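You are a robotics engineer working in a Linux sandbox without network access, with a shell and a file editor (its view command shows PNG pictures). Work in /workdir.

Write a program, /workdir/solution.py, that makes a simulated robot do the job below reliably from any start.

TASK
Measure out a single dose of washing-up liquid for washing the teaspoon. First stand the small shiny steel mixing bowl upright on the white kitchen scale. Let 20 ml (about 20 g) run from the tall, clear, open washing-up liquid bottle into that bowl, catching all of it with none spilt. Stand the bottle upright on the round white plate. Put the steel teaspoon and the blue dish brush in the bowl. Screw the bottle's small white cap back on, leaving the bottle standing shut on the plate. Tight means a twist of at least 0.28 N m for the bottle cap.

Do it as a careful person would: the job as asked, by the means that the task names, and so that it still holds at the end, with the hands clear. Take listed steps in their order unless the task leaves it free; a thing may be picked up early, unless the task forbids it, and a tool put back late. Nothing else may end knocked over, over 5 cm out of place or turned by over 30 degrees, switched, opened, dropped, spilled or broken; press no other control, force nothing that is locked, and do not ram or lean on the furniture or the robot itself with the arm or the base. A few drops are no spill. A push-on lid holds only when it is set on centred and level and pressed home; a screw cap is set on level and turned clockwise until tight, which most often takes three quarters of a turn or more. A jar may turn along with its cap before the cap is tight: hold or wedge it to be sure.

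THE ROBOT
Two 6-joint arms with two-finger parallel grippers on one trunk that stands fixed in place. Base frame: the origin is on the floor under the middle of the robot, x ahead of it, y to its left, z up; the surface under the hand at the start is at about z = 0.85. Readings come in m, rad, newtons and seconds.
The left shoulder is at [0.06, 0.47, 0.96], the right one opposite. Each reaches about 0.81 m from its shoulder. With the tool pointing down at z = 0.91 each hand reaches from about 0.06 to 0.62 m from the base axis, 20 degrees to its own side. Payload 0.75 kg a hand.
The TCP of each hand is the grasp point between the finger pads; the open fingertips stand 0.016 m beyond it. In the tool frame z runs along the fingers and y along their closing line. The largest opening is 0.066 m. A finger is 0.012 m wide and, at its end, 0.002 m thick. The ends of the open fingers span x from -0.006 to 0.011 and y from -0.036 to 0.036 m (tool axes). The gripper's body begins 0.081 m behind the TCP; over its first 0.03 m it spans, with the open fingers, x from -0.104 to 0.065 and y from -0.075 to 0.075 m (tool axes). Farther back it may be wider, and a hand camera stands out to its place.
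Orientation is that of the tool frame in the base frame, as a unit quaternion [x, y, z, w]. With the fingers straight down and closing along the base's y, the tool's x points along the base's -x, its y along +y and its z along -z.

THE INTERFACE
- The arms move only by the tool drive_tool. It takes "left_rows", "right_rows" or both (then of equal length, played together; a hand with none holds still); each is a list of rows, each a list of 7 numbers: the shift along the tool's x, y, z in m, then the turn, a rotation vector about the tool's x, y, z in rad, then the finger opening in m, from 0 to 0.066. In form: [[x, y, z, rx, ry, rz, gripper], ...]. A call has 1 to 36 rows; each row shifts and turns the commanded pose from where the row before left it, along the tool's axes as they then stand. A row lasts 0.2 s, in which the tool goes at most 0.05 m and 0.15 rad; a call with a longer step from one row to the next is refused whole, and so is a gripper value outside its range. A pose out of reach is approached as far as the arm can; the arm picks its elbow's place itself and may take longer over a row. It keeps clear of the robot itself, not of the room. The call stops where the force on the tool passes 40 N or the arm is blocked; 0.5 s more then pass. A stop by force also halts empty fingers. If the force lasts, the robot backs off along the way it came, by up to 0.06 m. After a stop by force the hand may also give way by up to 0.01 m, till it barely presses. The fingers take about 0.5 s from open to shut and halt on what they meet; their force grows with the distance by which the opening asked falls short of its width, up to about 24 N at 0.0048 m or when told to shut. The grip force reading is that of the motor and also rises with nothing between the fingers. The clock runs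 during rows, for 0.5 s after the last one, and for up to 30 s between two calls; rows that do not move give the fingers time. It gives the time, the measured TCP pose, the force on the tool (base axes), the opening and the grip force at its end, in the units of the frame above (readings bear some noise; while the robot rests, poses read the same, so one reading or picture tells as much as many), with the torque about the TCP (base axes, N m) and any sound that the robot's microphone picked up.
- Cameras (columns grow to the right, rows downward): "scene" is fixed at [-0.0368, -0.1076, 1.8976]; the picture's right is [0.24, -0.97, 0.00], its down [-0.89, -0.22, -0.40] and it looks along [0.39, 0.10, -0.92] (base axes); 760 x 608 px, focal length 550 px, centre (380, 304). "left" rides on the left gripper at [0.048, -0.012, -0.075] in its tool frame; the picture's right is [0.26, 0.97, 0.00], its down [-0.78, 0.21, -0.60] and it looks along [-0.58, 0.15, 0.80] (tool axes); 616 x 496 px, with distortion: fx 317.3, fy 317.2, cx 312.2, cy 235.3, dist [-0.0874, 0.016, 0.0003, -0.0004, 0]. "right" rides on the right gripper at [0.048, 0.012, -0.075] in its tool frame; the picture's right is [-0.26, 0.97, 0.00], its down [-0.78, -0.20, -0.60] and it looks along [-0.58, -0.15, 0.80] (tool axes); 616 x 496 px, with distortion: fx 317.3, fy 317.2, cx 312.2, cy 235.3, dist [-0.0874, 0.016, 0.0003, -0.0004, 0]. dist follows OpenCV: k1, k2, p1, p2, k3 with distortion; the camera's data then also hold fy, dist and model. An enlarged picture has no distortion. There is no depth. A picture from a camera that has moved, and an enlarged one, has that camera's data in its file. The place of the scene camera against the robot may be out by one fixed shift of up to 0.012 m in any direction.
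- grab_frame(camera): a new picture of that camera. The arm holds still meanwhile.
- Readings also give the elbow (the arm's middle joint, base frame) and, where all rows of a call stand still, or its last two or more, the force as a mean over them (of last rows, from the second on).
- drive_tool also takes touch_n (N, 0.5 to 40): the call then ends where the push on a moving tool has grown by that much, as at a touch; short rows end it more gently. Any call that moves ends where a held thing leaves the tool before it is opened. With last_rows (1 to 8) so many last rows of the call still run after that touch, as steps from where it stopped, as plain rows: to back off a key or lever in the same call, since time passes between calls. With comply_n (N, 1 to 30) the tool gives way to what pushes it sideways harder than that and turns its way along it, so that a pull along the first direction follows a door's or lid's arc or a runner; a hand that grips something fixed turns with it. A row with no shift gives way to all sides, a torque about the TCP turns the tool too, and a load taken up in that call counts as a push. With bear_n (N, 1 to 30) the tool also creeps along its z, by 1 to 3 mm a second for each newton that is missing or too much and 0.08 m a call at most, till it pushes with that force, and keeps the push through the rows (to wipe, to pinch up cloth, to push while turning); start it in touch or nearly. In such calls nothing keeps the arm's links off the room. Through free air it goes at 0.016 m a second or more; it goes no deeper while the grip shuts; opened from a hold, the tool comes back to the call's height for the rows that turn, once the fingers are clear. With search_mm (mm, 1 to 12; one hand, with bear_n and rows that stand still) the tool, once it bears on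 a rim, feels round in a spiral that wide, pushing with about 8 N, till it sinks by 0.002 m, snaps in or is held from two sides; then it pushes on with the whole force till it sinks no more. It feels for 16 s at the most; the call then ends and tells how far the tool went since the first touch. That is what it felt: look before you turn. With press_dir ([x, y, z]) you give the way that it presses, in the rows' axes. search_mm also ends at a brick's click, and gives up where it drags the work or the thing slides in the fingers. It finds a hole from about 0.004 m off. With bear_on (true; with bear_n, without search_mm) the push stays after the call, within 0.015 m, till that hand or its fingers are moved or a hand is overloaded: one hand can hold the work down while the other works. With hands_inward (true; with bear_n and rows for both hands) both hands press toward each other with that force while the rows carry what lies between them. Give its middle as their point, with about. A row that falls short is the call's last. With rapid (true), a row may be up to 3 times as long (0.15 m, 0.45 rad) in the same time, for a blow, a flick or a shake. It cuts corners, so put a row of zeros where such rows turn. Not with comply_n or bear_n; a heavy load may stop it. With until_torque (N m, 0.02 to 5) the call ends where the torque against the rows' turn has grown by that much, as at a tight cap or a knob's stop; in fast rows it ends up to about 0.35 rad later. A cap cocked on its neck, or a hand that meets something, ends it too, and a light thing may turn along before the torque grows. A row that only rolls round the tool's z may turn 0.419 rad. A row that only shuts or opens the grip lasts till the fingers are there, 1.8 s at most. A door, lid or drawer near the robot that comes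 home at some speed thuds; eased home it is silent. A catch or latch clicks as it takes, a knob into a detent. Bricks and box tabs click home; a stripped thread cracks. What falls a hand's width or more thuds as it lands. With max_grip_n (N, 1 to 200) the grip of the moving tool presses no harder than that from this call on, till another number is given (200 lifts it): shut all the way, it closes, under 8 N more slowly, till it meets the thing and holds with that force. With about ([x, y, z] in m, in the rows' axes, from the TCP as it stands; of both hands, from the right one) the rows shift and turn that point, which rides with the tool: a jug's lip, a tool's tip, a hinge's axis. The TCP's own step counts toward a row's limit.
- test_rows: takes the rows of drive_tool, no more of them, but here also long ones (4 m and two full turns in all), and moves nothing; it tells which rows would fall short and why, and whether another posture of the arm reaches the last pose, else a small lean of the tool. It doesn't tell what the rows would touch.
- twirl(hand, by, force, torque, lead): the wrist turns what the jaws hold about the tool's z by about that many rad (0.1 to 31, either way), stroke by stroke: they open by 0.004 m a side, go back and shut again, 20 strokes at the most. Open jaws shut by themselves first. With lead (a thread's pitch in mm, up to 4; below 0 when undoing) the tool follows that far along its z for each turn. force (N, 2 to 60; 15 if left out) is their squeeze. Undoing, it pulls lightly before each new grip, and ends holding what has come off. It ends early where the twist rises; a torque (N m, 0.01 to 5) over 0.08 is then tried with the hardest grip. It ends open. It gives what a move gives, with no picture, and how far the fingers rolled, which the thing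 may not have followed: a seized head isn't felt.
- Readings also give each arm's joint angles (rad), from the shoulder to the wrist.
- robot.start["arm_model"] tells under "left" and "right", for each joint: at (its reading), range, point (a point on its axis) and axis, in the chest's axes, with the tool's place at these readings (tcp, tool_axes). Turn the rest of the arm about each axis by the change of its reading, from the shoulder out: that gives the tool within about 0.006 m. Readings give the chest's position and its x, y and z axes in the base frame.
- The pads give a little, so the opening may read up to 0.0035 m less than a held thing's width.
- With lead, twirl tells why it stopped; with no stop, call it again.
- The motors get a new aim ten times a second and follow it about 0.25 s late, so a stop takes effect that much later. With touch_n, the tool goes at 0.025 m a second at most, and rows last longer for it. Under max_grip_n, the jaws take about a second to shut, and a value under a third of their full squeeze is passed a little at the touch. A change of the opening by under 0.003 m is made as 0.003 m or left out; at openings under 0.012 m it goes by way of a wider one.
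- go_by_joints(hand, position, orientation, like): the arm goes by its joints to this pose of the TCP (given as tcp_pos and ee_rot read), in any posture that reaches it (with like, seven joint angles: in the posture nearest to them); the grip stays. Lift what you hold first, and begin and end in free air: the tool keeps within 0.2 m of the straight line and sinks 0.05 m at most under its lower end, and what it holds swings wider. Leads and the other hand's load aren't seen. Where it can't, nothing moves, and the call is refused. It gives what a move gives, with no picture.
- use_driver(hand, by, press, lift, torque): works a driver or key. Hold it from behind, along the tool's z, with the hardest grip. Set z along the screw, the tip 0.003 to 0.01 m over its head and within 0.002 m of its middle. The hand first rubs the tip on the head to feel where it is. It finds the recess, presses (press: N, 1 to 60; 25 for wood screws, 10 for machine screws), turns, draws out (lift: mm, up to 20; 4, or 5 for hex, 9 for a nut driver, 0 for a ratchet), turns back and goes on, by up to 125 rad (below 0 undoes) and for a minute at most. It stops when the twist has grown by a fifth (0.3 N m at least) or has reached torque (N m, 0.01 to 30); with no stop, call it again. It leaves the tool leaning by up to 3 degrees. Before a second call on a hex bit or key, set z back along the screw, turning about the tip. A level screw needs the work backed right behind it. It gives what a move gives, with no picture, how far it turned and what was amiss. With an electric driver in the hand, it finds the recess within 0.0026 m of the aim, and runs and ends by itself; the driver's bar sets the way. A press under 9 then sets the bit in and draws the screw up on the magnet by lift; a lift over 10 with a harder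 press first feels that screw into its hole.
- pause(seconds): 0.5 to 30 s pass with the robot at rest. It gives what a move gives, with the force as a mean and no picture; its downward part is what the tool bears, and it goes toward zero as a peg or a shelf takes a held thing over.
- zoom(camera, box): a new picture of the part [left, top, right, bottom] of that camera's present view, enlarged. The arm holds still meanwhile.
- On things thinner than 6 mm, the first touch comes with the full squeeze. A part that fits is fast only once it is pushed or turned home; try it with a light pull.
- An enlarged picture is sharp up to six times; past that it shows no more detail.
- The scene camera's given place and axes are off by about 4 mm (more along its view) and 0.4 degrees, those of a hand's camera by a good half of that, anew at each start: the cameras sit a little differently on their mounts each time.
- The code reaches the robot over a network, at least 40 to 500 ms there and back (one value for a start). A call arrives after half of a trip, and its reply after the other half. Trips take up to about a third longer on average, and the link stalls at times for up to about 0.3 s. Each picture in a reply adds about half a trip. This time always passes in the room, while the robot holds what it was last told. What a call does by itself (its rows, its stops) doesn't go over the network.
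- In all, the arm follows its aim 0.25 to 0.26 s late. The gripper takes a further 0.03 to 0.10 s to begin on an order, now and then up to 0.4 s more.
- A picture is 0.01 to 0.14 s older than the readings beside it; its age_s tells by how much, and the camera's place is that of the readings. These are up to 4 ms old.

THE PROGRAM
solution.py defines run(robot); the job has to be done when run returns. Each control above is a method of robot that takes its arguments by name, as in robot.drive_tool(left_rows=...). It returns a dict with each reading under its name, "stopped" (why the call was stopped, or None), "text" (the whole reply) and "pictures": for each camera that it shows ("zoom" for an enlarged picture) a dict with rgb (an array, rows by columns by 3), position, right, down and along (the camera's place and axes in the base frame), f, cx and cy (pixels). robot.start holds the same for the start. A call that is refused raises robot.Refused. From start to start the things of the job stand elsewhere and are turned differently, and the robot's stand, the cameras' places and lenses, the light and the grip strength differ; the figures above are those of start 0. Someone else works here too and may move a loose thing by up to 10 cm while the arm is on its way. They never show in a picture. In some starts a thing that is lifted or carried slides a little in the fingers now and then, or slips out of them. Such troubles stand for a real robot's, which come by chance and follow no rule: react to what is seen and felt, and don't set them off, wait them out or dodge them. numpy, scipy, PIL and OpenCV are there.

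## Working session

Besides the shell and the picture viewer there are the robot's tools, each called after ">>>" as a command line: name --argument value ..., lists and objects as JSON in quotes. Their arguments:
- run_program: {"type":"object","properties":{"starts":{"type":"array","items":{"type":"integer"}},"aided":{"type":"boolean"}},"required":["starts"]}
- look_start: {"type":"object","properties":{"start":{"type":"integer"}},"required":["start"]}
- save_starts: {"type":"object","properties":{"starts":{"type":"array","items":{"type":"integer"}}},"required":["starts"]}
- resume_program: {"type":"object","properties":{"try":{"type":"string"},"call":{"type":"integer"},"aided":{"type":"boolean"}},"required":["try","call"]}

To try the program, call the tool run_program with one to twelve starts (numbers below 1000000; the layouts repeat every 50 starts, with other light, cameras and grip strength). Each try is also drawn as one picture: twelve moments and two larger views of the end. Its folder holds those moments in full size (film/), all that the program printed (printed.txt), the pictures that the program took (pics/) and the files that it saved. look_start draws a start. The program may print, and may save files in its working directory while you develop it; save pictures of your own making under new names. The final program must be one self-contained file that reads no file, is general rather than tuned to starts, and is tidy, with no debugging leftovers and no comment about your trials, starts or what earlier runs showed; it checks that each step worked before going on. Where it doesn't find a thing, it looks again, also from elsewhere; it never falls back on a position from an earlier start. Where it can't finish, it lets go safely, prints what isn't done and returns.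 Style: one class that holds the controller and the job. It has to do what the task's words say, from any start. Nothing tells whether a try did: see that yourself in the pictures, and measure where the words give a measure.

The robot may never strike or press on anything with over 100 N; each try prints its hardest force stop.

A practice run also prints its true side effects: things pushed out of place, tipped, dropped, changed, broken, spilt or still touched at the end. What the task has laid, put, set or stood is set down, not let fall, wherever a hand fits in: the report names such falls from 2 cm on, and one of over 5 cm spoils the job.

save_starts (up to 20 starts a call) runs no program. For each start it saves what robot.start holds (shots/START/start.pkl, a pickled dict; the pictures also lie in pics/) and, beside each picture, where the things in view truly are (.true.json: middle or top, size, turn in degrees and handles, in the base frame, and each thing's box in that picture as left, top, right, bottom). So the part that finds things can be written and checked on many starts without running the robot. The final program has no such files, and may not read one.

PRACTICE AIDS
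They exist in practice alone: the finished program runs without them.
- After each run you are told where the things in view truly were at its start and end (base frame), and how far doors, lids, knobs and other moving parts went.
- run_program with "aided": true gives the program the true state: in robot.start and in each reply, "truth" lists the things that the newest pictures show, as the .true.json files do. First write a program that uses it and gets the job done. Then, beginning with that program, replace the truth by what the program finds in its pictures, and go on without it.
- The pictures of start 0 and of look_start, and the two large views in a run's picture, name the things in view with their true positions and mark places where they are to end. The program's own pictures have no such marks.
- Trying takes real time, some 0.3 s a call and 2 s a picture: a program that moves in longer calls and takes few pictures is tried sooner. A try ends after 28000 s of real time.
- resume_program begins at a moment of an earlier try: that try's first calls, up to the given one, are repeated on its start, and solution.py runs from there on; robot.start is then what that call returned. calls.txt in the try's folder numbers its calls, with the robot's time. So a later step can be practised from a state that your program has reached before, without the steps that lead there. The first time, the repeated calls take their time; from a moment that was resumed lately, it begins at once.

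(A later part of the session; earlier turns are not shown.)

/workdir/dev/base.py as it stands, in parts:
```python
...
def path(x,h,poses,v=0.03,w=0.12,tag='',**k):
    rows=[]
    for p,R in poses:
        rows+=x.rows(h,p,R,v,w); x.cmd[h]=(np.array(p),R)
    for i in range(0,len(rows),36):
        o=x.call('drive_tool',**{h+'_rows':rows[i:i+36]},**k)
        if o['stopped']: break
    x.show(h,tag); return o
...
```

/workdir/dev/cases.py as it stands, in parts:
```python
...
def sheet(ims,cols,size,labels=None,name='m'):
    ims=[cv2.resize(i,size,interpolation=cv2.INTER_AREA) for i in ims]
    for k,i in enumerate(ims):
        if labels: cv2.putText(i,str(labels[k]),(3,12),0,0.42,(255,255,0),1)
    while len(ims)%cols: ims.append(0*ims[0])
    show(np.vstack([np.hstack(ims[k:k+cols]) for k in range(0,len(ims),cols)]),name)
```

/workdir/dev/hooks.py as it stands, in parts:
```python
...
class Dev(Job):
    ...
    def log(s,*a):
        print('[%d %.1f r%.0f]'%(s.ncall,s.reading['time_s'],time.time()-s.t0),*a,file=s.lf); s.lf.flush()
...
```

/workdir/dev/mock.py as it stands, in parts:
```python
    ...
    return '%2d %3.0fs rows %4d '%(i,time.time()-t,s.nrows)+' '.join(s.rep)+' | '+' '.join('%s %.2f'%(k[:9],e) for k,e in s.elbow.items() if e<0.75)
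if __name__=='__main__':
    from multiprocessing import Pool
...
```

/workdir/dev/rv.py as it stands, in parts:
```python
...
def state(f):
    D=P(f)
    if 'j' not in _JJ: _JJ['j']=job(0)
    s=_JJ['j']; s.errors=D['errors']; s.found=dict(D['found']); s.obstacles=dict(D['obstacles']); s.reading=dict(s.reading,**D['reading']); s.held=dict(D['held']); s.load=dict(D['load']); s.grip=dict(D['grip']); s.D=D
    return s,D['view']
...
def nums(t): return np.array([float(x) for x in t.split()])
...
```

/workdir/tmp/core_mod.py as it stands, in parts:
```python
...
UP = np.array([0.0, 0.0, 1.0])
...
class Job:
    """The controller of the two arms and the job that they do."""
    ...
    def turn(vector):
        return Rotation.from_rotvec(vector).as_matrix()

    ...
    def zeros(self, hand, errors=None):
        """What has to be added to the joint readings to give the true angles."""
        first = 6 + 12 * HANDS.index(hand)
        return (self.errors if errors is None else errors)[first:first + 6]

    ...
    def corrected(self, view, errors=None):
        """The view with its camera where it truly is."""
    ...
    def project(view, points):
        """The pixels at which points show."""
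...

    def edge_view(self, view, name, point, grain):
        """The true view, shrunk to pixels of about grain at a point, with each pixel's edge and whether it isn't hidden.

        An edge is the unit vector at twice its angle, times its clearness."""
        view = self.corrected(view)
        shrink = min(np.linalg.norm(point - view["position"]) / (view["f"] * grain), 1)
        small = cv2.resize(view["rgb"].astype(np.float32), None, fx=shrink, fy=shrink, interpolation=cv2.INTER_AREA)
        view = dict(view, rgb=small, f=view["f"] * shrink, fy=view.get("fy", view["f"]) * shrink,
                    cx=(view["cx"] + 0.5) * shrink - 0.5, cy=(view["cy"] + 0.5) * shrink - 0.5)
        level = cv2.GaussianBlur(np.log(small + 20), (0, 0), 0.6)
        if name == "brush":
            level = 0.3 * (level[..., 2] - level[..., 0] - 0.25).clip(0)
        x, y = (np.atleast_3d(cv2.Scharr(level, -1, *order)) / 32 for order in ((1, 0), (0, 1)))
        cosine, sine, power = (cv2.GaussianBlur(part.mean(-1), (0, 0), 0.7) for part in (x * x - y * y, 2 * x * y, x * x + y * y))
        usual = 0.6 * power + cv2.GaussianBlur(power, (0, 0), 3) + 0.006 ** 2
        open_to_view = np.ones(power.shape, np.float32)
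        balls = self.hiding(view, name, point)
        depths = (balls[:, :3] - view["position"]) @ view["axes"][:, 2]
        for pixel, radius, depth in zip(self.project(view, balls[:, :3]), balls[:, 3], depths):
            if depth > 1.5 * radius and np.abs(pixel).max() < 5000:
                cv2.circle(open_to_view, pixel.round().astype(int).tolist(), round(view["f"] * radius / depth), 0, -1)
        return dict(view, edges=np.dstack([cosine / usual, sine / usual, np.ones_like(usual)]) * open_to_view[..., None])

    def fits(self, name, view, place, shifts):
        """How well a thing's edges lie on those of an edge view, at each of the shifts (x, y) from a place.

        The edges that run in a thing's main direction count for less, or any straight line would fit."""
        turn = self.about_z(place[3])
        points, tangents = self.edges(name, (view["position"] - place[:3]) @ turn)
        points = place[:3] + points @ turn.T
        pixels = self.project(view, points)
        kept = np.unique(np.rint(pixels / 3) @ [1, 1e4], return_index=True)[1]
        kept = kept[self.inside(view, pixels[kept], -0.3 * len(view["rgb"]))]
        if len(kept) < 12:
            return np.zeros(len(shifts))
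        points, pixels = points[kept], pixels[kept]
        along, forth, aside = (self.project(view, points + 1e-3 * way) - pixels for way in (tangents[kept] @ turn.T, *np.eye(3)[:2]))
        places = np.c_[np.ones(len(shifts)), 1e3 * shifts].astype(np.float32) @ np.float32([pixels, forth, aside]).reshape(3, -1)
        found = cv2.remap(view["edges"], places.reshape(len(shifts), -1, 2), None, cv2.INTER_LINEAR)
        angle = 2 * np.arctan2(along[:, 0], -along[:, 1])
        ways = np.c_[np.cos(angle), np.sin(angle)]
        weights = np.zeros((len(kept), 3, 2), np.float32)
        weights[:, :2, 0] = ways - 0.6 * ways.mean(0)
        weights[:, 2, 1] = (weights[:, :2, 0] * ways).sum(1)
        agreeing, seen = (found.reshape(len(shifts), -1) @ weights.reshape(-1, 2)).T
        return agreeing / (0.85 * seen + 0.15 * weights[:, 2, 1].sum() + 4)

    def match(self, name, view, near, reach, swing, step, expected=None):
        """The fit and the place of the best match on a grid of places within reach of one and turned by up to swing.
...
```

```bash
cd /workdir; for s in 13 32; do echo "== $s"; sed -n '/STEP put_spoon_in/,/SAVED put_spoon_in/p' runs/021_start$s/log.txt | grep -v '^  File\|^    \|^$' | sed -e 's/ r[0-9]*\]/]/; s/ F \[.*gap/ gap/; s/drive //; s/\] \[[^]]*\] q/] q/' | cut -c1-140 | head -48; done; for s in 0 1 19 25 28 67; do echo -n "$s "; sed -n '/STEP put_spoon_in/,/SAVED put_spoon_in/p' runs/021_start$s/log.txt | grep -o "choose cost [0-9.]*\|gap 0.00[0-9]*" | tr '\n' ' '; echo; done
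```

```text
== 13
[229 368.0] ==== STEP put_spoon_in
[230 368.0] LOCATE spoon scene fit 0.69 OK [ 0.3908 -0.0142  0.85   -2.3765] moved 0.0 off [0.8 3.8] -0.2 v230_scene.pkl 2.0s
[230 368.0]   choose cost 0.59 best 0.00 378 q [ 0.78  0.8   0.82  0.35  1.43 -1.61] room 0.006 0.1s
[231 375.9]   30 l p [0.4139 0.0102 0.9274] err [-5.7 -4.5  2.2] q [ 0.8   0.8   0.81  0.35  1.44 -1.59] gap 0.0658 0
[233 377.1] LOCATE spoon left fit 0.62 OK [ 0.3916 -0.0154  0.85   -2.369 ] moved 1.4 off [1.6 2.6] 0.3 v233_left.pkl 0.2s
[234 379.3]   5 l p [0.4233 0.0149 0.8853] err [3.  1.2 1.2] q [ 0.79  0.82  0.9   0.34  1.31 -1.64] gap 0.0249 0
[235 380.3]   1 l p [0.4211 0.0157 0.8822] err [0.9 2.  0.1] q [ 0.78  0.82  0.92  0.35  1.31 -1.65] gap 0.0249 0
[236 381.2]   1 l p [0.4206 0.0164 0.878 ] err [-0.7  0.9 -0.2] q [ 0.78  0.83  0.92  0.35  1.31 -1.64] gap 0.0249 0
[237 382.0]   1 l p [0.4228 0.0144 0.8776] err [ 1.7 -0.8  2.2] q [ 0.78  0.83  0.92  0.35  1.29 -1.64] gap 0.0249 0
[238 382.9]   1 l p [0.423  0.0146 0.8754] err [ 2.  -0.4  2.9] q [ 0.78  0.83  0.92  0.35  1.29 -1.65] gap 0.0249 0
[239 383.8]   1 l p [0.423  0.0146 0.8728] err [ 2.2 -0.1  3.2] q [ 0.78  0.83  0.93  0.35  1.28 -1.65] gap 0.0249 0
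[240 384.6]   1 l p [0.4228 0.0149 0.8697] err [2.1 0.4 2.9] q [ 0.78  0.84  0.93  0.35  1.27 -1.65] gap 0.0249 0
[241 385.5]   1 l p [0.4231 0.0148 0.8696] err [2.5 0.6 5.7] q [ 0.78  0.84  0.94  0.35  1.27 -1.65] gap 0.0252 1
[242 386.4]   1 l p [0.4235 0.0147 0.8696] err [3.1 0.7 8.6] q [ 0.78  0.84  0.94  0.36  1.27 -1.65] gap 0.0258 3
[243 387.7]   fingers 0 l p [0.4237 0.0134 0.8687]  q [ 0.78  0.84  0.94  0.36  1.27 -1.66] gap 0.0075 25
[244 389.6]   6 l p [0.4226 0.0153 0.9256] err [-0.9  0.7 -4. ] q [ 0.78  0.81  0.8   0.34  1.44 -1.58] gap 0.0075 26
[244 389.6]   choose cost 2.22 best 2.22 4139 q [ 0.29  0.61  1.04  0.53  1.04 -1.78] room 0.016 0.2s
[245 391.9]    call drive_tool {} stopped: stopped in row 4 (left hand): the held thing left the tool; the commanded pose is now the measure
[245 391.9]   15 l p [0.4769 0.0312 1.0116] err [-142.3 -182.3   21.8] q [ 0.69  0.67  0.82  0.4   1.3  -1.65] gap 0.0000 20
[245 391.9] MISHAP put_spoon_in Traceback (most recent call last):
RuntimeError: the left arm was stopped in row 4 (left hand): the held thing left the tool; the commanded pose is now the measured one
[246 392.9]   fingers 0 l p [0.4769 0.0312 1.0116]  q [ 0.69  0.67  0.82  0.4   1.3  -1.65] gap 0.0000 21
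[247 394.2]   fingers 0.03 l p [0.4763 0.0314 1.0132]  q [ 0.69  0.67  0.81  0.4   1.31 -1.65] gap 0.0299 0
[249 397.4]   8 l p [0.4724 0.0746 1.0774] err [-1.6 -0.3 -8.8] q [ 0.62  0.59  0.74  0.41  1.5  -1.63] gap 0.0299 0
[250 403.2]   25 l p [0.203  0.6291 1.1582] err [ 3.  -0.9 -1.8] q [-0.85 -0.42  1.65  0.01  1.92  0.01] gap 0.0661 0
[250 403.2] ==== STEP put_spoon_in
[250 403.2]   choose cost 0.00 best 0.00 4 q [ 0.75  0.15  1.5  -0.02  1.32  0.09] room 0.126 0.0s
[251 409.3]   27 l p [0.3802 0.1773 1.0215] err [-3.7  2.2 -6.5] q [ 0.75  0.15  1.52 -0.02  1.32  0.1 ] gap 0.0661 0
[256 413.6] WEIGH 193 q6 -0.67
[257 420.1]   27 l p [0.2009 0.6285 1.1591] err [ 0.9 -1.5 -0.9] q [-0.85 -0.43  1.66  0.01  1.91 -0.  ] gap 0.0661 0
[258 420.1] LOCATE spoon scene fit 0.65 OK [ 0.445   0.0083  0.85   -2.2227] moved 14.9 off [1.  4.3] 0.7 v258_scene.pkl 1.7s
[258 420.1]   choose cost 1.92 best 0.00 378 q [ 0.85  0.78  0.83 -0.04  1.33 -1.37] room 0.005 0.2s
[259 428.3]   34 l p [0.4553 0.0279 0.9204] err [-2.9 -0.4 -3.2] q [ 0.85  0.79  0.83 -0.04  1.33 -1.37] gap 0.0661 0
[261 429.5] LOCATE spoon left fit 0.44 OK [ 0.445   0.0051  0.85   -2.2159] moved 3.2 off [1.  1.1] 1.0 v261_left.pkl 0.1s
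[262 431.5]   5 l p [0.4587 0.0256 0.883 ] err [0.6 0.3 0.4] q [ 0.85  0.81  0.91 -0.05  1.21 -1.35] gap 0.0252 0
[263 432.4]   1 l p [0.4572 0.0258 0.8803] err [-0.8  0.5 -0.3] q [ 0.85  0.81  0.92 -0.04  1.21 -1.35] gap 0.0252 0
[264 433.3]   1 l p [0.4567 0.0265 0.876 ] err [-0.5  0.6 -0.3] q [ 0.85  0.82  0.93 -0.04  1.2  -1.35] gap 0.0252 0
[265 434.1]   1 l p [0.4572 0.0258 0.8747] err [-0.1 -0.   1.2] q [ 0.85  0.82  0.93 -0.04  1.19 -1.35] gap 0.0252 0
[266 435.0]   1 l p [0.4572 0.0255 0.8712] err [-0.2 -0.2  0.5] q [ 0.85  0.82  0.93 -0.04  1.19 -1.35] gap 0.0252 0
[267 435.9]   1 l p [0.4573 0.0254 0.8689] err [-0.2 -0.2  1. ] q [ 0.85  0.82  0.93 -0.04  1.18 -1.35] gap 0.0252 0
[268 436.8]   1 l p [0.4575 0.0253 0.8688] err [-0.2 -0.3  3.7] q [ 0.85  0.82  0.93 -0.04  1.18 -1.35] gap 0.0252 0
[269 437.7]   1 l p [0.4578 0.0252 0.8688] err [ 0.  -0.3  6.5] q [ 0.85  0.82  0.94 -0.04  1.17 -1.35] gap 0.0258 1
[270 438.9]   fingers 0 l p [0.4585 0.0239 0.8667]  q [ 0.85  0.82  0.95 -0.04  1.15 -1.35] gap 0.0017 26
[271 440.8]   6 l p [0.4564 0.0256 0.9308] err [-1.4  0.5  2. ] q [ 0.86  0.79  0.79 -0.04  1.36 -1.36] gap 0.0017 26
[271 440.8]   choose cost 3.54 best 3.42 4216 q [ 0.68  0.64  0.83 -0.31  1.22 -1.64] room 0.009 0.5s
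[272 444.3]   11 l p [0.5685 0.1286 1.025 ] err [-1.8  0.  -0.4] q [ 0.68  0.64  0.83 -0.3   1.23 -1.64] gap 0.0017 26
[273 444.3] LOCATE bowl scene fit 0.73 OK [ 0.6091  0.0797  0.868  -0.1792] moved 0.5 off [-0.9  5.7]  v273_scene.pkl 1.6s
[274 447.5]   11 l p [0.595  0.1103 0.9474] err [ 0.1 -0.5  2.1] q [ 0.68  0.79  0.83 -0.33  1.08 -1.59] gap 0.0017 26
== 32
[232 371.7] ==== STEP put_spoon_in
[233 371.7] LOCATE spoon scene fit 0.72 OK [ 0.2976 -0.0232  0.85   -1.1848] moved 0.0 off [ 3.6 -1.2] 0.1 v233_scene.pkl 1.4s
[233 371.7]   choose cost 0.00 best 0.00 378 q [ 1.1   0.27  1.77  0.08  0.58 -0.14] room 0.024 0.0s
[234 380.2]   34 l p [0.2852 0.0162 0.925 ] err [3.5 0.2 0.6] q [ 1.09  0.27  1.76  0.08  0.58 -0.14] gap 0.0660 0
[236 381.3] LOCATE spoon left fit 0.56 OK [ 0.2956 -0.022   0.85   -1.1644] moved 2.3 off [1.6 0. ] 1.3 v236_left.pkl 0.1s
[237 383.3]   5 l p [0.2814 0.0169 0.885 ] err [2.5 0.  1.7] q [ 1.11  0.33  1.83  0.03  0.46 -0.08] gap 0.0254 0
[238 384.1]   1 l p [0.2789 0.0168 0.882 ] err [ 0.  -0.1  0.7] q [ 1.11  0.34  1.83  0.05  0.45 -0.11] gap 0.0254 0
[239 384.9]   1 l p [0.2799 0.0169 0.8796] err [0.8 0.1 1.4] q [ 1.11  0.34  1.83  0.04  0.44 -0.1 ] gap 0.0254 0
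[240 385.8]   1 l p [0.2797 0.0172 0.8765] err [0.7 0.4 1.3] q [ 1.11  0.35  1.84  0.04  0.43 -0.1 ] gap 0.0254 0
[241 386.6]   1 l p [0.28   0.017  0.8731] err [1.  0.2 0.9] q [ 1.11  0.35  1.84  0.04  0.43 -0.1 ] gap 0.0254 0
[242 387.4]   1 l p [0.2798 0.0173 0.8703] err [0.8 0.5 1. ] q [ 1.11  0.36  1.84  0.04  0.42 -0.1 ] gap 0.0254 0
[243 388.3]   1 l p [0.2801 0.0166 0.8674] err [ 1.1 -0.2  1.1] q [ 1.11  0.37  1.84  0.04  0.41 -0.09] gap 0.0254 0
[244 389.2]   1 l p [0.28   0.0163 0.8666] err [ 1.1 -0.5  3.3] q [ 1.11  0.37  1.84  0.05  0.4  -0.1 ] gap 0.0251 0
[245 390.0]   1 l p [0.2801 0.0162 0.8665] err [ 1.1 -0.6  6.2] q [ 1.11  0.37  1.85  0.05  0.4  -0.1 ] gap 0.0252 0
[246 391.4]   fingers 0 l p [0.2778 0.0143 0.8664]  q [ 1.12  0.37  1.85  0.05  0.39 -0.1 ] gap 0.0073 33
[247 393.8]    call drive_tool {} stopped: stopped in row 6 (left hand): the held thing left the tool; the commanded pose is now the measure
[247 393.8]   6 l p [0.2776 0.018  0.9235] err [-2.4  1.8 -3. ] q [ 1.12  0.27  1.78  0.03  0.58 -0.08] gap 0.0000 25
[247 393.8] MISHAP put_spoon_in Traceback (most recent call last):
RuntimeError: the left arm was stopped in row 6 (left hand): the held thing left the tool; the commanded pose is now the measured one
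[248 394.9]   fingers 0 l p [0.2777 0.0179 0.9236]  q [ 1.12  0.27  1.78  0.03  0.58 -0.08] gap 0.0000 25
[249 396.1]   fingers 0.03 l p [0.2784 0.0183 0.9235]  q [ 1.12  0.27  1.78  0.02  0.58 -0.07] gap 0.0300 0
[251 399.2]   8 l p [0.2573 0.0566 0.9925] err [-3.9  0.2 -5. ] q [ 1.12  0.05  1.82  0.03  0.77 -0.08] gap 0.0300 0
[252 406.5]   33 l p [0.2038 0.6284 1.159 ] err [ 3.8 -1.6 -1. ] q [-0.84 -0.42  1.65  0.01  1.92 -0.  ] gap 0.0660 0
[252 406.5] ==== STEP put_spoon_in
[252 406.5]   choose cost 0.00 best 0.00 4 q [ 0.86 -0.18  1.89 -0.04  1.26  0.21] room 0.122 0.0s
[253 413.0]   29 l p [0.2841 0.2215 1.0279] err [-1.8  1.3 -0.1] q [ 0.85 -0.18  1.89 -0.03  1.27  0.2 ] gap 0.0660 0
[258 417.3] WEIGH 193 q6 0.33
[259 424.0]   29 l p [0.2013 0.6302 1.1595] err [ 1.3  0.2 -0.5] q [-0.86 -0.42  1.65  0.02  1.92 -0.03] gap 0.0660 0
[260 424.0] LOCATE spoon scene fit 0.52 OK [ 0.288  -0.0121  0.85   -1.2063] moved 9.5 off [ 2.  -1.1] -1.1 v260_scene.pkl 1.1s
[260 424.0]   choose cost 0.00 best 0.00 378 q [ 1.1   0.23  1.83  0.1   0.56 -0.17] room 0.024 0.0s
[261 432.3]   36 l p [0.2706 0.0302 0.9239] err [-2.3  2.8 -0.5] q [ 1.1   0.22  1.84  0.1   0.57 -0.17] gap 0.0660 0
[263 433.5] LOCATE spoon left fit 0.49 OK [ 0.288  -0.0129  0.85   -1.2193] moved 0.8 off [ 2.  -1.9] -1.9 v263_left.pkl 0.1s
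[264 435.4]   5 l p [0.271  0.0279 0.8825] err [-2.5  1.1 -0.8] q [ 1.1   0.3   1.88  0.14  0.45 -0.23] gap 0.0251 0
[265 436.2]   1 l p [0.271  0.0273 0.8799] err [-2.5  0.5 -1.4] q [ 1.1   0.31  1.88  0.14  0.44 -0.23] gap 0.0251 0
[266 437.1]   1 l p [0.2714 0.0254 0.878 ] err [-0.3 -1.5  1.2] q [ 1.1   0.32  1.88  0.15  0.43 -0.25] gap 0.0251 0
[267 437.9]   1 l p [0.271  0.0262 0.8735] err [-0.8 -0.6 -0.5] q [ 1.1   0.32  1.89  0.16  0.41 -0.25] gap 0.0251 0
[268 438.7]   1 l p [0.2716 0.0264 0.8705] err [-0.5 -0.4 -0.8] q [ 1.1   0.33  1.89  0.16  0.41 -0.26] gap 0.0251 0
[269 439.6]   1 l p [0.2716 0.0265 0.8679] err [-0.8 -0.3 -0.5] q [ 1.1   0.33  1.89  0.16  0.4  -0.26] gap 0.0251 0
[270 440.4]   1 l p [0.2718 0.0264 0.8665] err [-0.9 -0.4  0.9] q [ 1.1   0.34  1.9   0.16  0.39 -0.26] gap 0.0250 0
[271 441.2]   1 l p [0.2722 0.026  0.8665] err [-0.8 -0.8  3.6] q [ 1.1   0.34  1.9   0.17  0.38 -0.26] gap 0.0250 0
[272 442.5]   fingers 0 l p [0.2763 0.0273 0.8662]  q [ 1.09  0.34  1.9   0.17  0.38 -0.26] gap 0.0069 33
[273 444.3]   6 l p [0.2712 0.0263 0.9259] err [-1.   0.2 -0.6] q [ 1.1   0.23  1.83  0.11  0.56 -0.2 ] gap 0.0068 32
[273 444.3]   choose cost 2.11 best 1.84 10280 q [ 0.62  0.44  1.1  -0.02  1.49 -0.46] room 0.019 0.4s
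[274 449.6]   21 l p [0.4719 0.179  1.0122] err [-0.5 -2.5 -1.1] q [ 0.62  0.45  1.1  -0.03  1.49 -0.47] gap 0.0068 33
[275 449.6] LOCATE bowl scene fit 0.60 OK [ 0.5202  0.1184  0.868  -0.0004] moved 0.7 off [ 1.2 -0.6]  v275_scene.pkl 1.4s
[276 452.7]   11 l p [0.496  0.1616 0.9331] err [-0.7 -1.2 -0.2] q [ 0.62  0.59  1.14 -0.02  1.31 -0.46] gap 0.0068 33
[277 453.9]   fingers 0.0228 l p [0.4959 0.1617 0.9326]  q [ 0.62  0.59  1.14 -0.02  1.31 -0.46] gap 0.0227 0
[278 456.2]   8 l p [0.4702 0.1798 1.0143] err [-2.6 -1.3  1.1] q [ 0.62  0.44  1.1  -0.02  1.5  -0.47] gap 0.0227 0
0 choose cost 0.00 gap 0.0073 gap 0.0073 choose cost 1.97 gap 0.0073 gap 0.0073 gap 0.0073 gap 0.0073 choose cost 0.00 
1 choose cost 1.71 gap 0.0070 gap 0.0070 choose cost 2.87 gap 0.0070 gap 0.0070 choose cost 0.00 
19 choose cost 0.00 gap 0.0073 gap 0.0073 choose cost 2.05 gap 0.0073 gap 0.0073 choose cost 0.00 
25 choose cost 0.00 gap 0.0073 gap 0.0073 choose cost 2.22 gap 0.0073 gap 0.0073 gap 0.0073 choose cost 0.00 
28 choose cost 0.00 gap 0.0069 gap 0.0069 choose cost 1.97 gap 0.0069 gap 0.0069 gap 0.0069 choose cost 0.00 
67 choose cost 0.52 gap 0.0072 gap 0.0072 choose cost 3.28 gap 0.0072 gap 0.0072 choose cost 0.00 
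```

```bash
cd /workdir; grep -l "left the tool" runs/*/log.txt runs/*/printed.txt runs/*/calls.txt 2>/dev/null; grep -h "left the tool" runs/01*/log.txt | cut -c1-160 | head; grep -c "SOUND" runs/0*/log.txt | tr '\n' ' '; grep -H SOUND runs/021*/log.txt | cut -c1-100
```

```text
runs/018_start28/log.txt
runs/021_start13/log.txt
runs/021_start32/log.txt
runs/018_start28/printed.txt
[289 359.1 r1103]    call drive_tool {} stopped: stopped in row 4 (left hand): the held thing left the tool; the commanded pose is now the measured one | left j
RuntimeError: the left arm was stopped: stopped in row 4 (left hand): the held thing left the tool; the commanded pose is now the measured one
runs/009_start5/log.txt:0 runs/010_start5/log.txt:0 runs/012_start5/log.txt:0 runs/013_start5/log.txt:0 runs/014_start5/log.txt:0 runs/015_start5/log.txt:0 runs/016_start5/log.txt:0 runs/017_start0/log.txt:0 runs/017_start13/log.txt:0 runs/017_start4/log.txt:0 runs/017_start8/log.txt:0 runs/018_start1/log.txt:0 runs/018_start10/log.txt:0 runs/018_start18/log.txt:0 runs/018_start19/log.txt:0 runs/018_start25/log.txt:0 runs/018_start28/log.txt:0 runs/018_start50/log.txt:0 runs/018_start58/log.txt:0 runs/018_start63/log.txt:0 runs/018_start9/log.txt:0 runs/021_start0/log.txt:0 runs/021_start1/log.txt:0 runs/021_start13/log.txt:0 runs/021_start18/log.txt:0 runs/021_start19/log.txt:0 runs/021_start25/log.txt:0 runs/021_start28/log.txt:2 runs/021_start32/log.txt:0 runs/021_start67/log.txt:0 runs/021_start8/log.txt:0 runs/021_start28/log.txt:[336 480.8 r1447] SOUND heard: thud, thud, thud
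runs/021_start28/log.txt:[337 481.6 r1448] SOUND heard: thud, thud, thud
```

```bash
cd /workdir; grep -B14 -A3 "left the tool; the commanded pose is now the measured one |" runs/018_start28/log.txt | sed -e 's/ r[0-9]*\]/]/; s/ F \[.*gap/ gap/; s/drive //; s/\] \[[^]]*\] q/] q/' | cut -c1-140; grep -n "put_spoon\|put_in_bowl" runs/018_start28/solution.py | head; for s in 13 32; do grep -n "^24[3-7] \|^24[3-7]:" runs/021_start$s/calls.txt | cut -c1-200; done; head -3 runs/021_start13/calls.txt
```

```text
[273 337.4] ==== STEP spoon
[275 337.4]   choose cost 0.00 best 0.00 126 q [ 0.94  0.55  1.23  0.    1.36 -0.24] room 0.024 0.0s
[276 345.1]   31 l p [0.3572 0.0624 0.9243] err [ 2.9 -0.9  3.3] q [ 0.94  0.56  1.21  0.    1.36 -0.25] gap 0.0660 0
[279 347.8]   5 l p [0.3548 0.0624 0.8827] err [ 0.6 -0.8  2.7] q [ 0.95  0.59  1.29 -0.    1.25 -0.23] gap 0.0300 0
[280 348.6]   1 l p [0.3545 0.0628 0.8786] err [ 0.2 -0.4  0.6] q [ 0.95  0.59  1.31 -0.    1.24 -0.25] gap 0.0300 0
[281 349.4]   1 l p [0.3544 0.0628 0.8752] err [0.2 0.5 0.3] q [ 0.95  0.6   1.31 -0.    1.23 -0.25] gap 0.0300 0
[282 350.4]   1 l p [0.355  0.0636 0.8709] err [ 0.8  1.1 -0.9] q [ 0.95  0.6   1.31 -0.01  1.22 -0.24] gap 0.0300 0
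[283 351.2]   1 l p [0.3554 0.0632 0.8696] err [1.2 0.6 0.7] q [ 0.95  0.61  1.32 -0.01  1.21 -0.24] gap 0.0300 0
[284 352.0]   1 l p [0.3552 0.0635 0.8673] err [1.1 0.8 1.4] q [ 0.95  0.61  1.32 -0.01  1.21 -0.24] gap 0.0300 0
[285 352.8]   1 l p [0.3554 0.0634 0.8672] err [1.2 0.5 4.3] q [ 0.95  0.61  1.32 -0.01  1.21 -0.24] gap 0.0300 0
[286 353.8]   1 l p [0.3554 0.0634 0.8672] err [1.2 0.4 7.2] q [ 0.95  0.6   1.33 -0.01  1.2  -0.24] gap 0.0304 0
[287 354.9]   fingers 0 l p [0.3479 0.0592 0.8673]  q [ 0.96  0.6   1.33  0.    1.2  -0.23] gap 0.0056 29
[288 356.7]   6 l p [0.3529 0.0629 0.9253] err [-2.5 -0.5 -1.9] q [ 0.95  0.55  1.22 -0.01  1.37 -0.24] gap 0.0056 29
[288 356.7]   choose cost 1.93 best 1.75 10736 q [ 0.47  0.72  0.72  0.02  1.59 -0.63] room 0.017 0.4s
[289 359.1]    call drive_tool {} stopped: stopped in row 4 (left hand): the held thing left the tool; the commanded pose is now the measure
[289 359.1]   15 l p [0.4118 0.0733 0.9584] err [-146.  -136.6  -29.4] q [ 0.85  0.59  1.03 -0.02  1.45 -0.36] gap 0.0000 22
[289 359.1] FAILED spoon Traceback (most recent call last):
  File "solution.py", line 1342, in play
1092:    def put_in_bowl(self, name, along, above, slant, opening, least, most):
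1335:    return [('survey',s.survey),('bowl',s.stand_bowl),('near',s.bring_plate_near),('stage',s.lay_cap_ready),('dose',s.dose),('stand',s.stand_bottle),('spoon',lambda:s.put_in_bowl('spoon',-0.012,0,0,0.03,0.001,0.014)),('brush',lambda:s.put_in_bowl('brush',-0.01,0.007,-20*DEG,0.045,0.008,0.028)),('shut',s.shut_bottle),('back',s.return_plate)]
243:243 387.7 s drive_tool
244:244 389.6 s drive_tool
245:245 391.9 s drive_tool
246:246 392.9 s drive_tool
247:247 394.2 s drive_tool
243:243 388.3 s drive_tool
244:244 389.2 s drive_tool
245:245 390.0 s drive_tool
246:246 391.4 s drive_tool
247:247 393.8 s drive_tool
1 3.7 s drive_tool
2 7.4 s drive_tool
3 7.6 s grab_frame
```

```bash
cd /workdir; cat > tmp/t11.py <<'E'
import re,glob,collections,numpy as np
R=collections.defaultdict(list)
for f in sorted(glob.glob('/workdir/runs/021*/log.txt')):
    for m in re.finditer(r'LOCATE (\w+) (\w+) fit ([-\d.]+) \w+ \[([^\]]*)\] moved ([\d.]+) (?:off \[([^\]]*)\])?',open(f).read()):
        n,cam,fit,p,mv,off=m.groups(); off=np.linalg.norm([float(x) for x in off.split()]) if off else 999
        R[n,'scene' if cam=='scene' else 'hand',off<14].append(float(fit))
for k in sorted(R):
    v=np.sort(R[k]); print(k,len(v),(v[:8] if k[2] else v[::-1][:8]),'med',np.median(v))
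E
./py tmp/t11.py; grep "spoon" runs/021_start8/log.txt | head -24 | cut -c1-150
```

```text
('bottle', 'scene', np.False_) 1 [0.61] med 0.61
('bottle', 'scene', np.True_) 118 [0.35 0.39 0.4  0.41 0.44 0.47 0.47 0.48] med 0.62
('bowl', 'hand', np.False_) 87 [0.31 0.31 0.31 0.3  0.3  0.3  0.29 0.29] med 0.16
('bowl', 'hand', np.True_) 10 [0.51 0.52 0.53 0.54 0.55 0.57 0.57 0.58] med 0.56
('bowl', 'scene', np.False_) 43 [0.84 0.71 0.29 0.28 0.28 0.28 0.28 0.28] med 0.17
('bowl', 'scene', np.True_) 85 [0.15 0.16 0.16 0.16 0.16 0.17 0.49 0.5 ] med 0.73
('brush', 'hand', np.True_) 13 [0.7  0.75 0.79 0.8  0.8  0.8  0.82 0.83] med 0.82
('brush', 'scene', np.False_) 3 [0.7  0.69 0.69] med 0.69
('brush', 'scene', np.True_) 20 [0.64 0.64 0.65 0.65 0.71 0.71 0.72 0.73] med 0.75
('cap', 'hand', False) 50 [0.33 0.32 0.32 0.3  0.28 0.28 0.27 0.27] med 0.22
('cap', 'hand', np.True_) 30 [0.66 0.67 0.68 0.69 0.7  0.7  0.72 0.74] med 0.76
('cap', 'scene', False) 37 [0.87 0.82 0.79 0.79 0.78 0.78 0.75 0.75] med 0.23
('cap', 'scene', np.True_) 8 [0.63 0.66 0.68 0.69 0.69 0.74 0.77 0.78] med 0.69
('plate', 'hand', np.False_) 1 [0.01] med 0.01
('plate', 'hand', np.True_) 14 [0.4  0.62 0.62 0.66 0.68 0.72 0.72 0.74] med 0.73
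('plate', 'scene', np.False_) 5 [0.96 0.95 0.92 0.8  0.08] med 0.92
('plate', 'scene', np.True_) 101 [0.55 0.55 0.62 0.62 0.62 0.62 0.62 0.63] med 0.85
('scale', 'scene', np.False_) 2 [0.91 0.69] med 0.8
('scale', 'scene', np.True_) 18 [0.65 0.71 0.74 0.77 0.79 0.79 0.84 0.85] med 0.885
('spoon', 'hand', np.False_) 15 [0.48 0.46 0.42 0.42 0.32 0.3  0.3  0.29] med 0.29
('spoon', 'hand', np.True_) 11 [0.43 0.44 0.49 0.52 0.54 0.55 0.55 0.56] med 0.55
('spoon', 'scene', np.False_) 51 [0.47 0.46 0.44 0.43 0.43 0.43 0.43 0.43] med 0.4
('spoon', 'scene', np.True_) 21 [0.38 0.52 0.59 0.6  0.61 0.61 0.62 0.62] med 0.65
[51 72.8 r143] SEARCH spoon scene
[53 72.8 r156] LOCATE spoon scene fit 0.38 LOW [ 0.2446 -0.093   0.85   -1.5815] moved 5.4 off [ -52.4 -147. ] 70.4 v053_scene.pkl 6.5s
[54 72.8 r158] LOCATE spoon scene fit 0.36 LOW [ 0.5414  0.2022  0.85   -0.1309] moved 3.2 off [244.4 148.2] 153.5 v054_scene.pkl 1.7s
[55 72.8 r159] LOCATE spoon scene fit 0.40 LOW [ 0.4588  0.2016  0.85   -3.0122] moved 0.9 off [161.8 147.6] -11.6 v055_scene.pkl 1.4s
[56 72.8 r160] LOCATE spoon scene fit 0.42 LOW [ 0.666  -0.3306  0.85   -1.5695] moved 3.1 off [ 369.  -384.6] 71.1 v056_scene.pkl 1.3s
[57 72.8 r162] LOCATE spoon scene fit 0.43 LOW [0.4026 0.139  0.85   1.5527] moved 2.6 off [105.6  85. ] -110.0 v057_scene.pkl 1.3s
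[57 72.8 r162] SEARCH spoon scene
[59 72.8 r173] LOCATE spoon scene fit 0.38 LOW [ 0.2446 -0.093   0.85   -1.5815] moved 5.4 off [ -52.4 -147. ] 70.4 v059_scene.pkl 5.5s
[60 72.8 r175] LOCATE spoon scene fit 0.36 LOW [ 0.5406  0.2022  0.85   -0.1173] moved 3.7 off [243.6 148.2] 154.3 v060_scene.pkl 1.5s
[61 72.8 r176] LOCATE spoon scene fit 0.42 LOW [ 0.666  -0.3294  0.85   -1.5695] moved 4.1 off [ 369.  -383.4] 71.1 v061_scene.pkl 1.7s
[62 72.8 r178] LOCATE spoon scene fit 0.40 LOW [ 0.4588  0.2016  0.85   -3.0122] moved 0.9 off [161.8 147.6] -11.6 v062_scene.pkl 1.7s
[63 72.8 r180] LOCATE spoon scene fit 0.43 OK [0.4026 0.139  0.85   1.5527] moved 2.6 off [105.6  85. ] -110.0 v063_scene.pkl 1.6s
[224 311.8 r1231] ==== STEP put_spoon_in
[225 311.8 r1233] LOCATE spoon scene fit 0.40 LOW [0.4018 0.1398 0.85   1.5254] moved 1.1 off [104.8  85.8] -111.6 v225_scene.pkl 1.5s
[225 311.8 r1233] SEARCH spoon scene
[227 311.8 r1249] LOCATE spoon scene fit 0.39 LOW [ 0.2446 -0.093   0.85   -1.5883] moved 5.4 off [ -52.4 -147. ] 70.0 v227_scene.pkl 8.1s
[228 311.8 r1250] LOCATE spoon scene fit 0.41 LOW [ 0.666  -0.3298  0.85   -1.5695] moved 3.8 off [ 369.  -383.8] 71.1 v228_scene.pkl 1.3s
[229 311.8 r1252] LOCATE spoon scene fit 0.31 LOW [ 0.4436  0.2216  0.85   -2.4302] moved 2.9 off [146.6 167.6] 21.8 v229_scene.pkl 1.5s
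[230 311.8 r1253] LOCATE spoon scene fit 0.40 LOW [0.5412 0.049  0.85   0.0768] moved 4.2 off [244.2  -5. ] 165.4 v230_scene.pkl 1.4s
[231 311.8 r1255] LOCATE spoon scene fit 0.43 LOW [0.4026 0.139  0.85   1.5527] moved 2.6 off [105.6  85. ] -110.0 v231_scene.pkl 1.9s
[231 311.8 r1255] SEARCH spoon scene
[233 311.8 r1269] LOCATE spoon scene fit 0.39 LOW [ 0.2446 -0.093   0.85   -1.5815] moved 5.4 off [ -52.4 -147. ] 70.4 v233_scene.pkl 7.6s
[234 311.8 r1271] LOCATE spoon scene fit 0.43 OK [ 0.666  -0.3302  0.85   -1.5695] moved 3.4 off [ 369.  -384.2] 71.1 v234_scene.pkl 1.5s
[235 311.8 r1272] LOCATE spoon scene fit 0.43 LOW [0.4026 0.139  0.85   1.5527] moved 2.6 off [105.6  85. ] -110.0 v235_scene.pkl 1.4s
```

```bash
cd /workdir; grep "LOCATE bowl scene fit 0.1[5-7]" runs/021*/log.txt | awk '{print}' | cut -c1-170 | grep -v "off \[ *-\?[0-9]\{2,\}\|[0-9]\{2,\}\.[0-9 ]*\]  v" | head -8; cat > tmp/t8.py <<'E'
from dev.rv import *
ims=[];labs=[]
for f,n in (('021_start8/v052_scene','teaspoon'),('021_start8/v226_scene','teaspoon'),('021_start18/v231_scene','teaspoon')):
    f='/workdir/runs/'+f+'.pkl'
    if not os.path.exists(f): continue
    s,v=state(f); t=s.D['all'][n]; px=s.project(s.corrected(v),np.array(t['centre'])).astype(int); print(t,px,v['rgb'].shape)
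    im=np.pad(v['rgb'],((200,200),(200,200),(0,0)))[px[1]+130:px[1]+270,px[0]+130:px[0]+270]
    ims.append(cv2.resize(im,None,fx=3,fy=3,interpolation=cv2.INTER_CUBIC)); labs.append(f[-25:])
sheet(ims,3,(420,420),labs)
E
./py tmp/t8.py
```

```text
runs/021_start25/log.txt:[462 896.5 r2995] LOCATE bowl scene fit 0.16 LOW [ 0.5986  0.0269  0.868  -0.    ] moved 9.6 off [-2.4  9.9]  v462_scene.pkl 3.7s
runs/021_start25/log.txt:[463 896.5 r2998] LOCATE bowl scene fit 0.16 LOW [ 0.6015  0.0242  0.868  -0.    ] moved 6.1 off [0.5 7.2]  v463_scene.pkl 3.1s
runs/021_start25/log.txt:[467 896.5 r3011] LOCATE bowl scene fit 0.17 LOW [ 0.5993  0.0261  0.868  -0.    ] moved 7.8 off [-1.7  9.1]  v467_scene.pkl 3.7s
runs/021_start25/log.txt:[468 896.5 r3016] LOCATE bowl scene fit 0.16 LOW [ 0.5986  0.0268  0.868  -0.    ] moved 9.7 off [-2.4  9.8]  v468_scene.pkl 4.1s
{'name': 'teaspoon', 'centre': [0.297, 0.054, 0.857], 'size': [0.14, 0.029, 0.014], 'yaw': -161.0, 'tilt': 0, 'foot_top_z': [0.85, 0.864], 'handles': [[0.315, 0.06, 0.857]]} [377 332] (608, 760, 3)
{'name': 'teaspoon', 'centre': [0.297, 0.054, 0.857], 'size': [0.14, 0.029, 0.014], 'yaw': -161.0, 'tilt': 0, 'foot_top_z': [0.85, 0.864], 'handles': [[0.315, 0.06, 0.857]]} [377 332] (608, 760, 3)
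```

View /workdir/tmp/m.png

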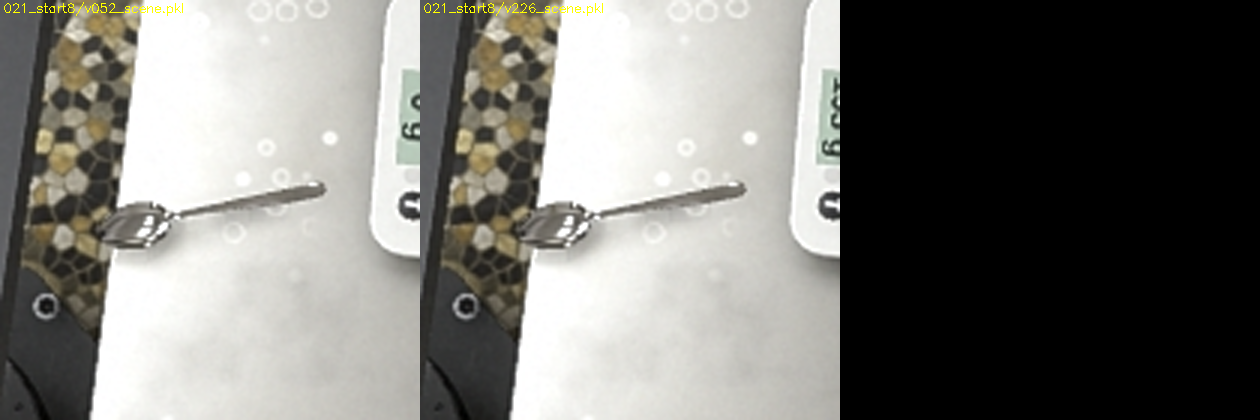

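```bash
cd /workdir; cat > tmp/s1.py <<'E'
from dev.rv import *
import core_mod, inspect, textwrap, sys
def variant(fn,*subs):
    t=textwrap.dedent(inspect.getsource(getattr(ORIG,fn) if 0 else ORIG[fn]))
    for a,b in subs: assert a in t,a; t=t.replace(a,b)
    g=vars(core_mod); l={}; exec(t,g,l); return l[fn]
ORIG={k:getattr(Job,k) for k in('fits','edge_view','match','search','locate')}
HALVES=[('''weights = np.zeros((len(kept), 3, 2), np.float32)''','''weights = np.zeros((len(kept), 3, 2), np.float32)'''),
('''    agreeing, seen = (found.reshape(len(shifts), -1) @ weights.reshape(-1, 2)).T
    return agreeing / (0.85 * seen + 0.15 * weights[:, 2, 1].sum() + 4)''','''    out=[]
    head=((points-place[:3])@turn[:,0])>0.022
    for part in (head,~head,head|True):
        w=weights*part[:,None,None]
        agreeing, seen = (found.reshape(len(shifts), -1) @ w.reshape(-1, 2)).T
        out.append(agreeing / (0.85 * seen + 0.15 * w[:, 2, 1].sum() + 4*part.mean()+1e-3))
    self.parts=out
    return MIX''')]
def halves(mix): return variant('fits',*[(a,b.replace('MIX',mix)) for a,b in HALVES])
V={'base':ORIG['fits'],'dw1':variant('fits',('0.6 * ways.mean','1.0 * ways.mean')),'min':halves('np.minimum(out[0],out[1])'),'all':halves('out[2]')}
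def cases():
    for d in sorted(glob.glob('/workdir/runs/02*')):
        seen=set()
        for m in re.finditer(r'LOCATE spoon (\w+) fit ([-\d.]+) \w+ \[([^\]]*)\] moved ([\d.]+) (?:off \[([^\]]*)\])?.* (v\d+_\w+.pkl)',open(d+'/log.txt').read()):
            cam,fit,p,mv,off,f=m.groups(); p=nums(p); ok=bool(off) and np.linalg.norm(nums(off))<14
            key=(cam,tuple((p[:2]*200).round()),round(float(fit)*30))
            if key in seen or float(fit)<0.28: continue
            seen.add(key); yield d[-7:],cam,ok,p,d+'/'+f
def one(c):
    name,cam,ok,p,f=c; s,v=state(f); out=[]
    ev=s.edge_view(v,'spoon',p[:3]+.008*UP,0.0005)
    for k in ('base','dw1','min'):
        Job.fits=V[k]; out.append(s.match('spoon',ev,p,0.003,0.04,0.0005)[0])
    Job.fits=V['all']; s.fits('spoon',ev,p,np.zeros((1,2))); out+=[s.parts[0][0],s.parts[1][0]]
    return cam!='scene',ok,name,p[:2],np.array(out)
if __name__=='__main__':
    R=[one(c) for c in cases()]
    for hand in (0,1):
        for ok in (1,0):
            A=np.array([r[4] for r in R if r[0]==hand and r[1]==ok]); print('hand' if hand else 'scene',ok,len(A))
            for k,l in enumerate(('base','dw1','min','head','handle')): print('   %6s'%l,(np.sort(A[:,k])[::1 if ok else -1][:9]).round(2),'med %.2f'%np.median(A[:,k]))
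E
time ./py tmp/s1.py
```

```text
scene 1 18
     base [0.36 0.53 0.59 0.6  0.62 0.62 0.63 0.64 0.64] med 0.64
      dw1 [0.35 0.44 0.53 0.54 0.55 0.56 0.56 0.57 0.6 ] med 0.61
      min [0.   0.44 0.51 0.52 0.53 0.55 0.57 0.58 0.6 ] med 0.61
     head [0.   0.28 0.47 0.51 0.53 0.55 0.55 0.57 0.6 ] med 0.61
   handle [0.45 0.6  0.62 0.64 0.65 0.65 0.65 0.68 0.68] med 0.68
scene 0 18
     base [0.47 0.46 0.42 0.42 0.41 0.4  0.4  0.4  0.4 ] med 0.39
      dw1 [0.44 0.44 0.43 0.42 0.42 0.41 0.39 0.39 0.39] med 0.39
      min [0.3  0.3  0.3  0.28 0.28 0.26 0.23 0.22 0.19] med 0.16
     head [0.57 0.57 0.56 0.53 0.52 0.51 0.49 0.48 0.45] med 0.36
   handle [0.5  0.49 0.48 0.48 0.46 0.46 0.45 0.39 0.3 ] med 0.28
hand 1 11
     base [0.46 0.51 0.52 0.54 0.55 0.55 0.56 0.56 0.57] med 0.55
      dw1 [0.41 0.43 0.45 0.48 0.48 0.51 0.52 0.52 0.52] med 0.51
      min [0.   0.   0.3  0.31 0.37 0.4  0.42 0.43 0.44] med 0.40
     head [0.   0.   0.21 0.22 0.25 0.38 0.39 0.41 0.42] med 0.38
   handle [0.48 0.51 0.62 0.64 0.65 0.65 0.65 0.67 0.67] med 0.65
hand 0 11
     base [0.47 0.46 0.46 0.43 0.33 0.3  0.29 0.29 0.29] med 0.30
      dw1 [0.34 0.33 0.32 0.32 0.29 0.26 0.24 0.21 0.19] med 0.26
      min [0.28 0.26 0.26 0.13 0.11 0.11 0.08 0.02 0.  ] med 0.11
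     head [0.35 0.3  0.23 0.1  0.06 0.06 0.04 0.   0.  ] med 0.06
   handle [0.55 0.52 0.51 0.49 0.45 0.45 0.44 0.4  0.29] med 0.45
real	0m3.829s
user	0m3.172s
sys	0m0.552s
```

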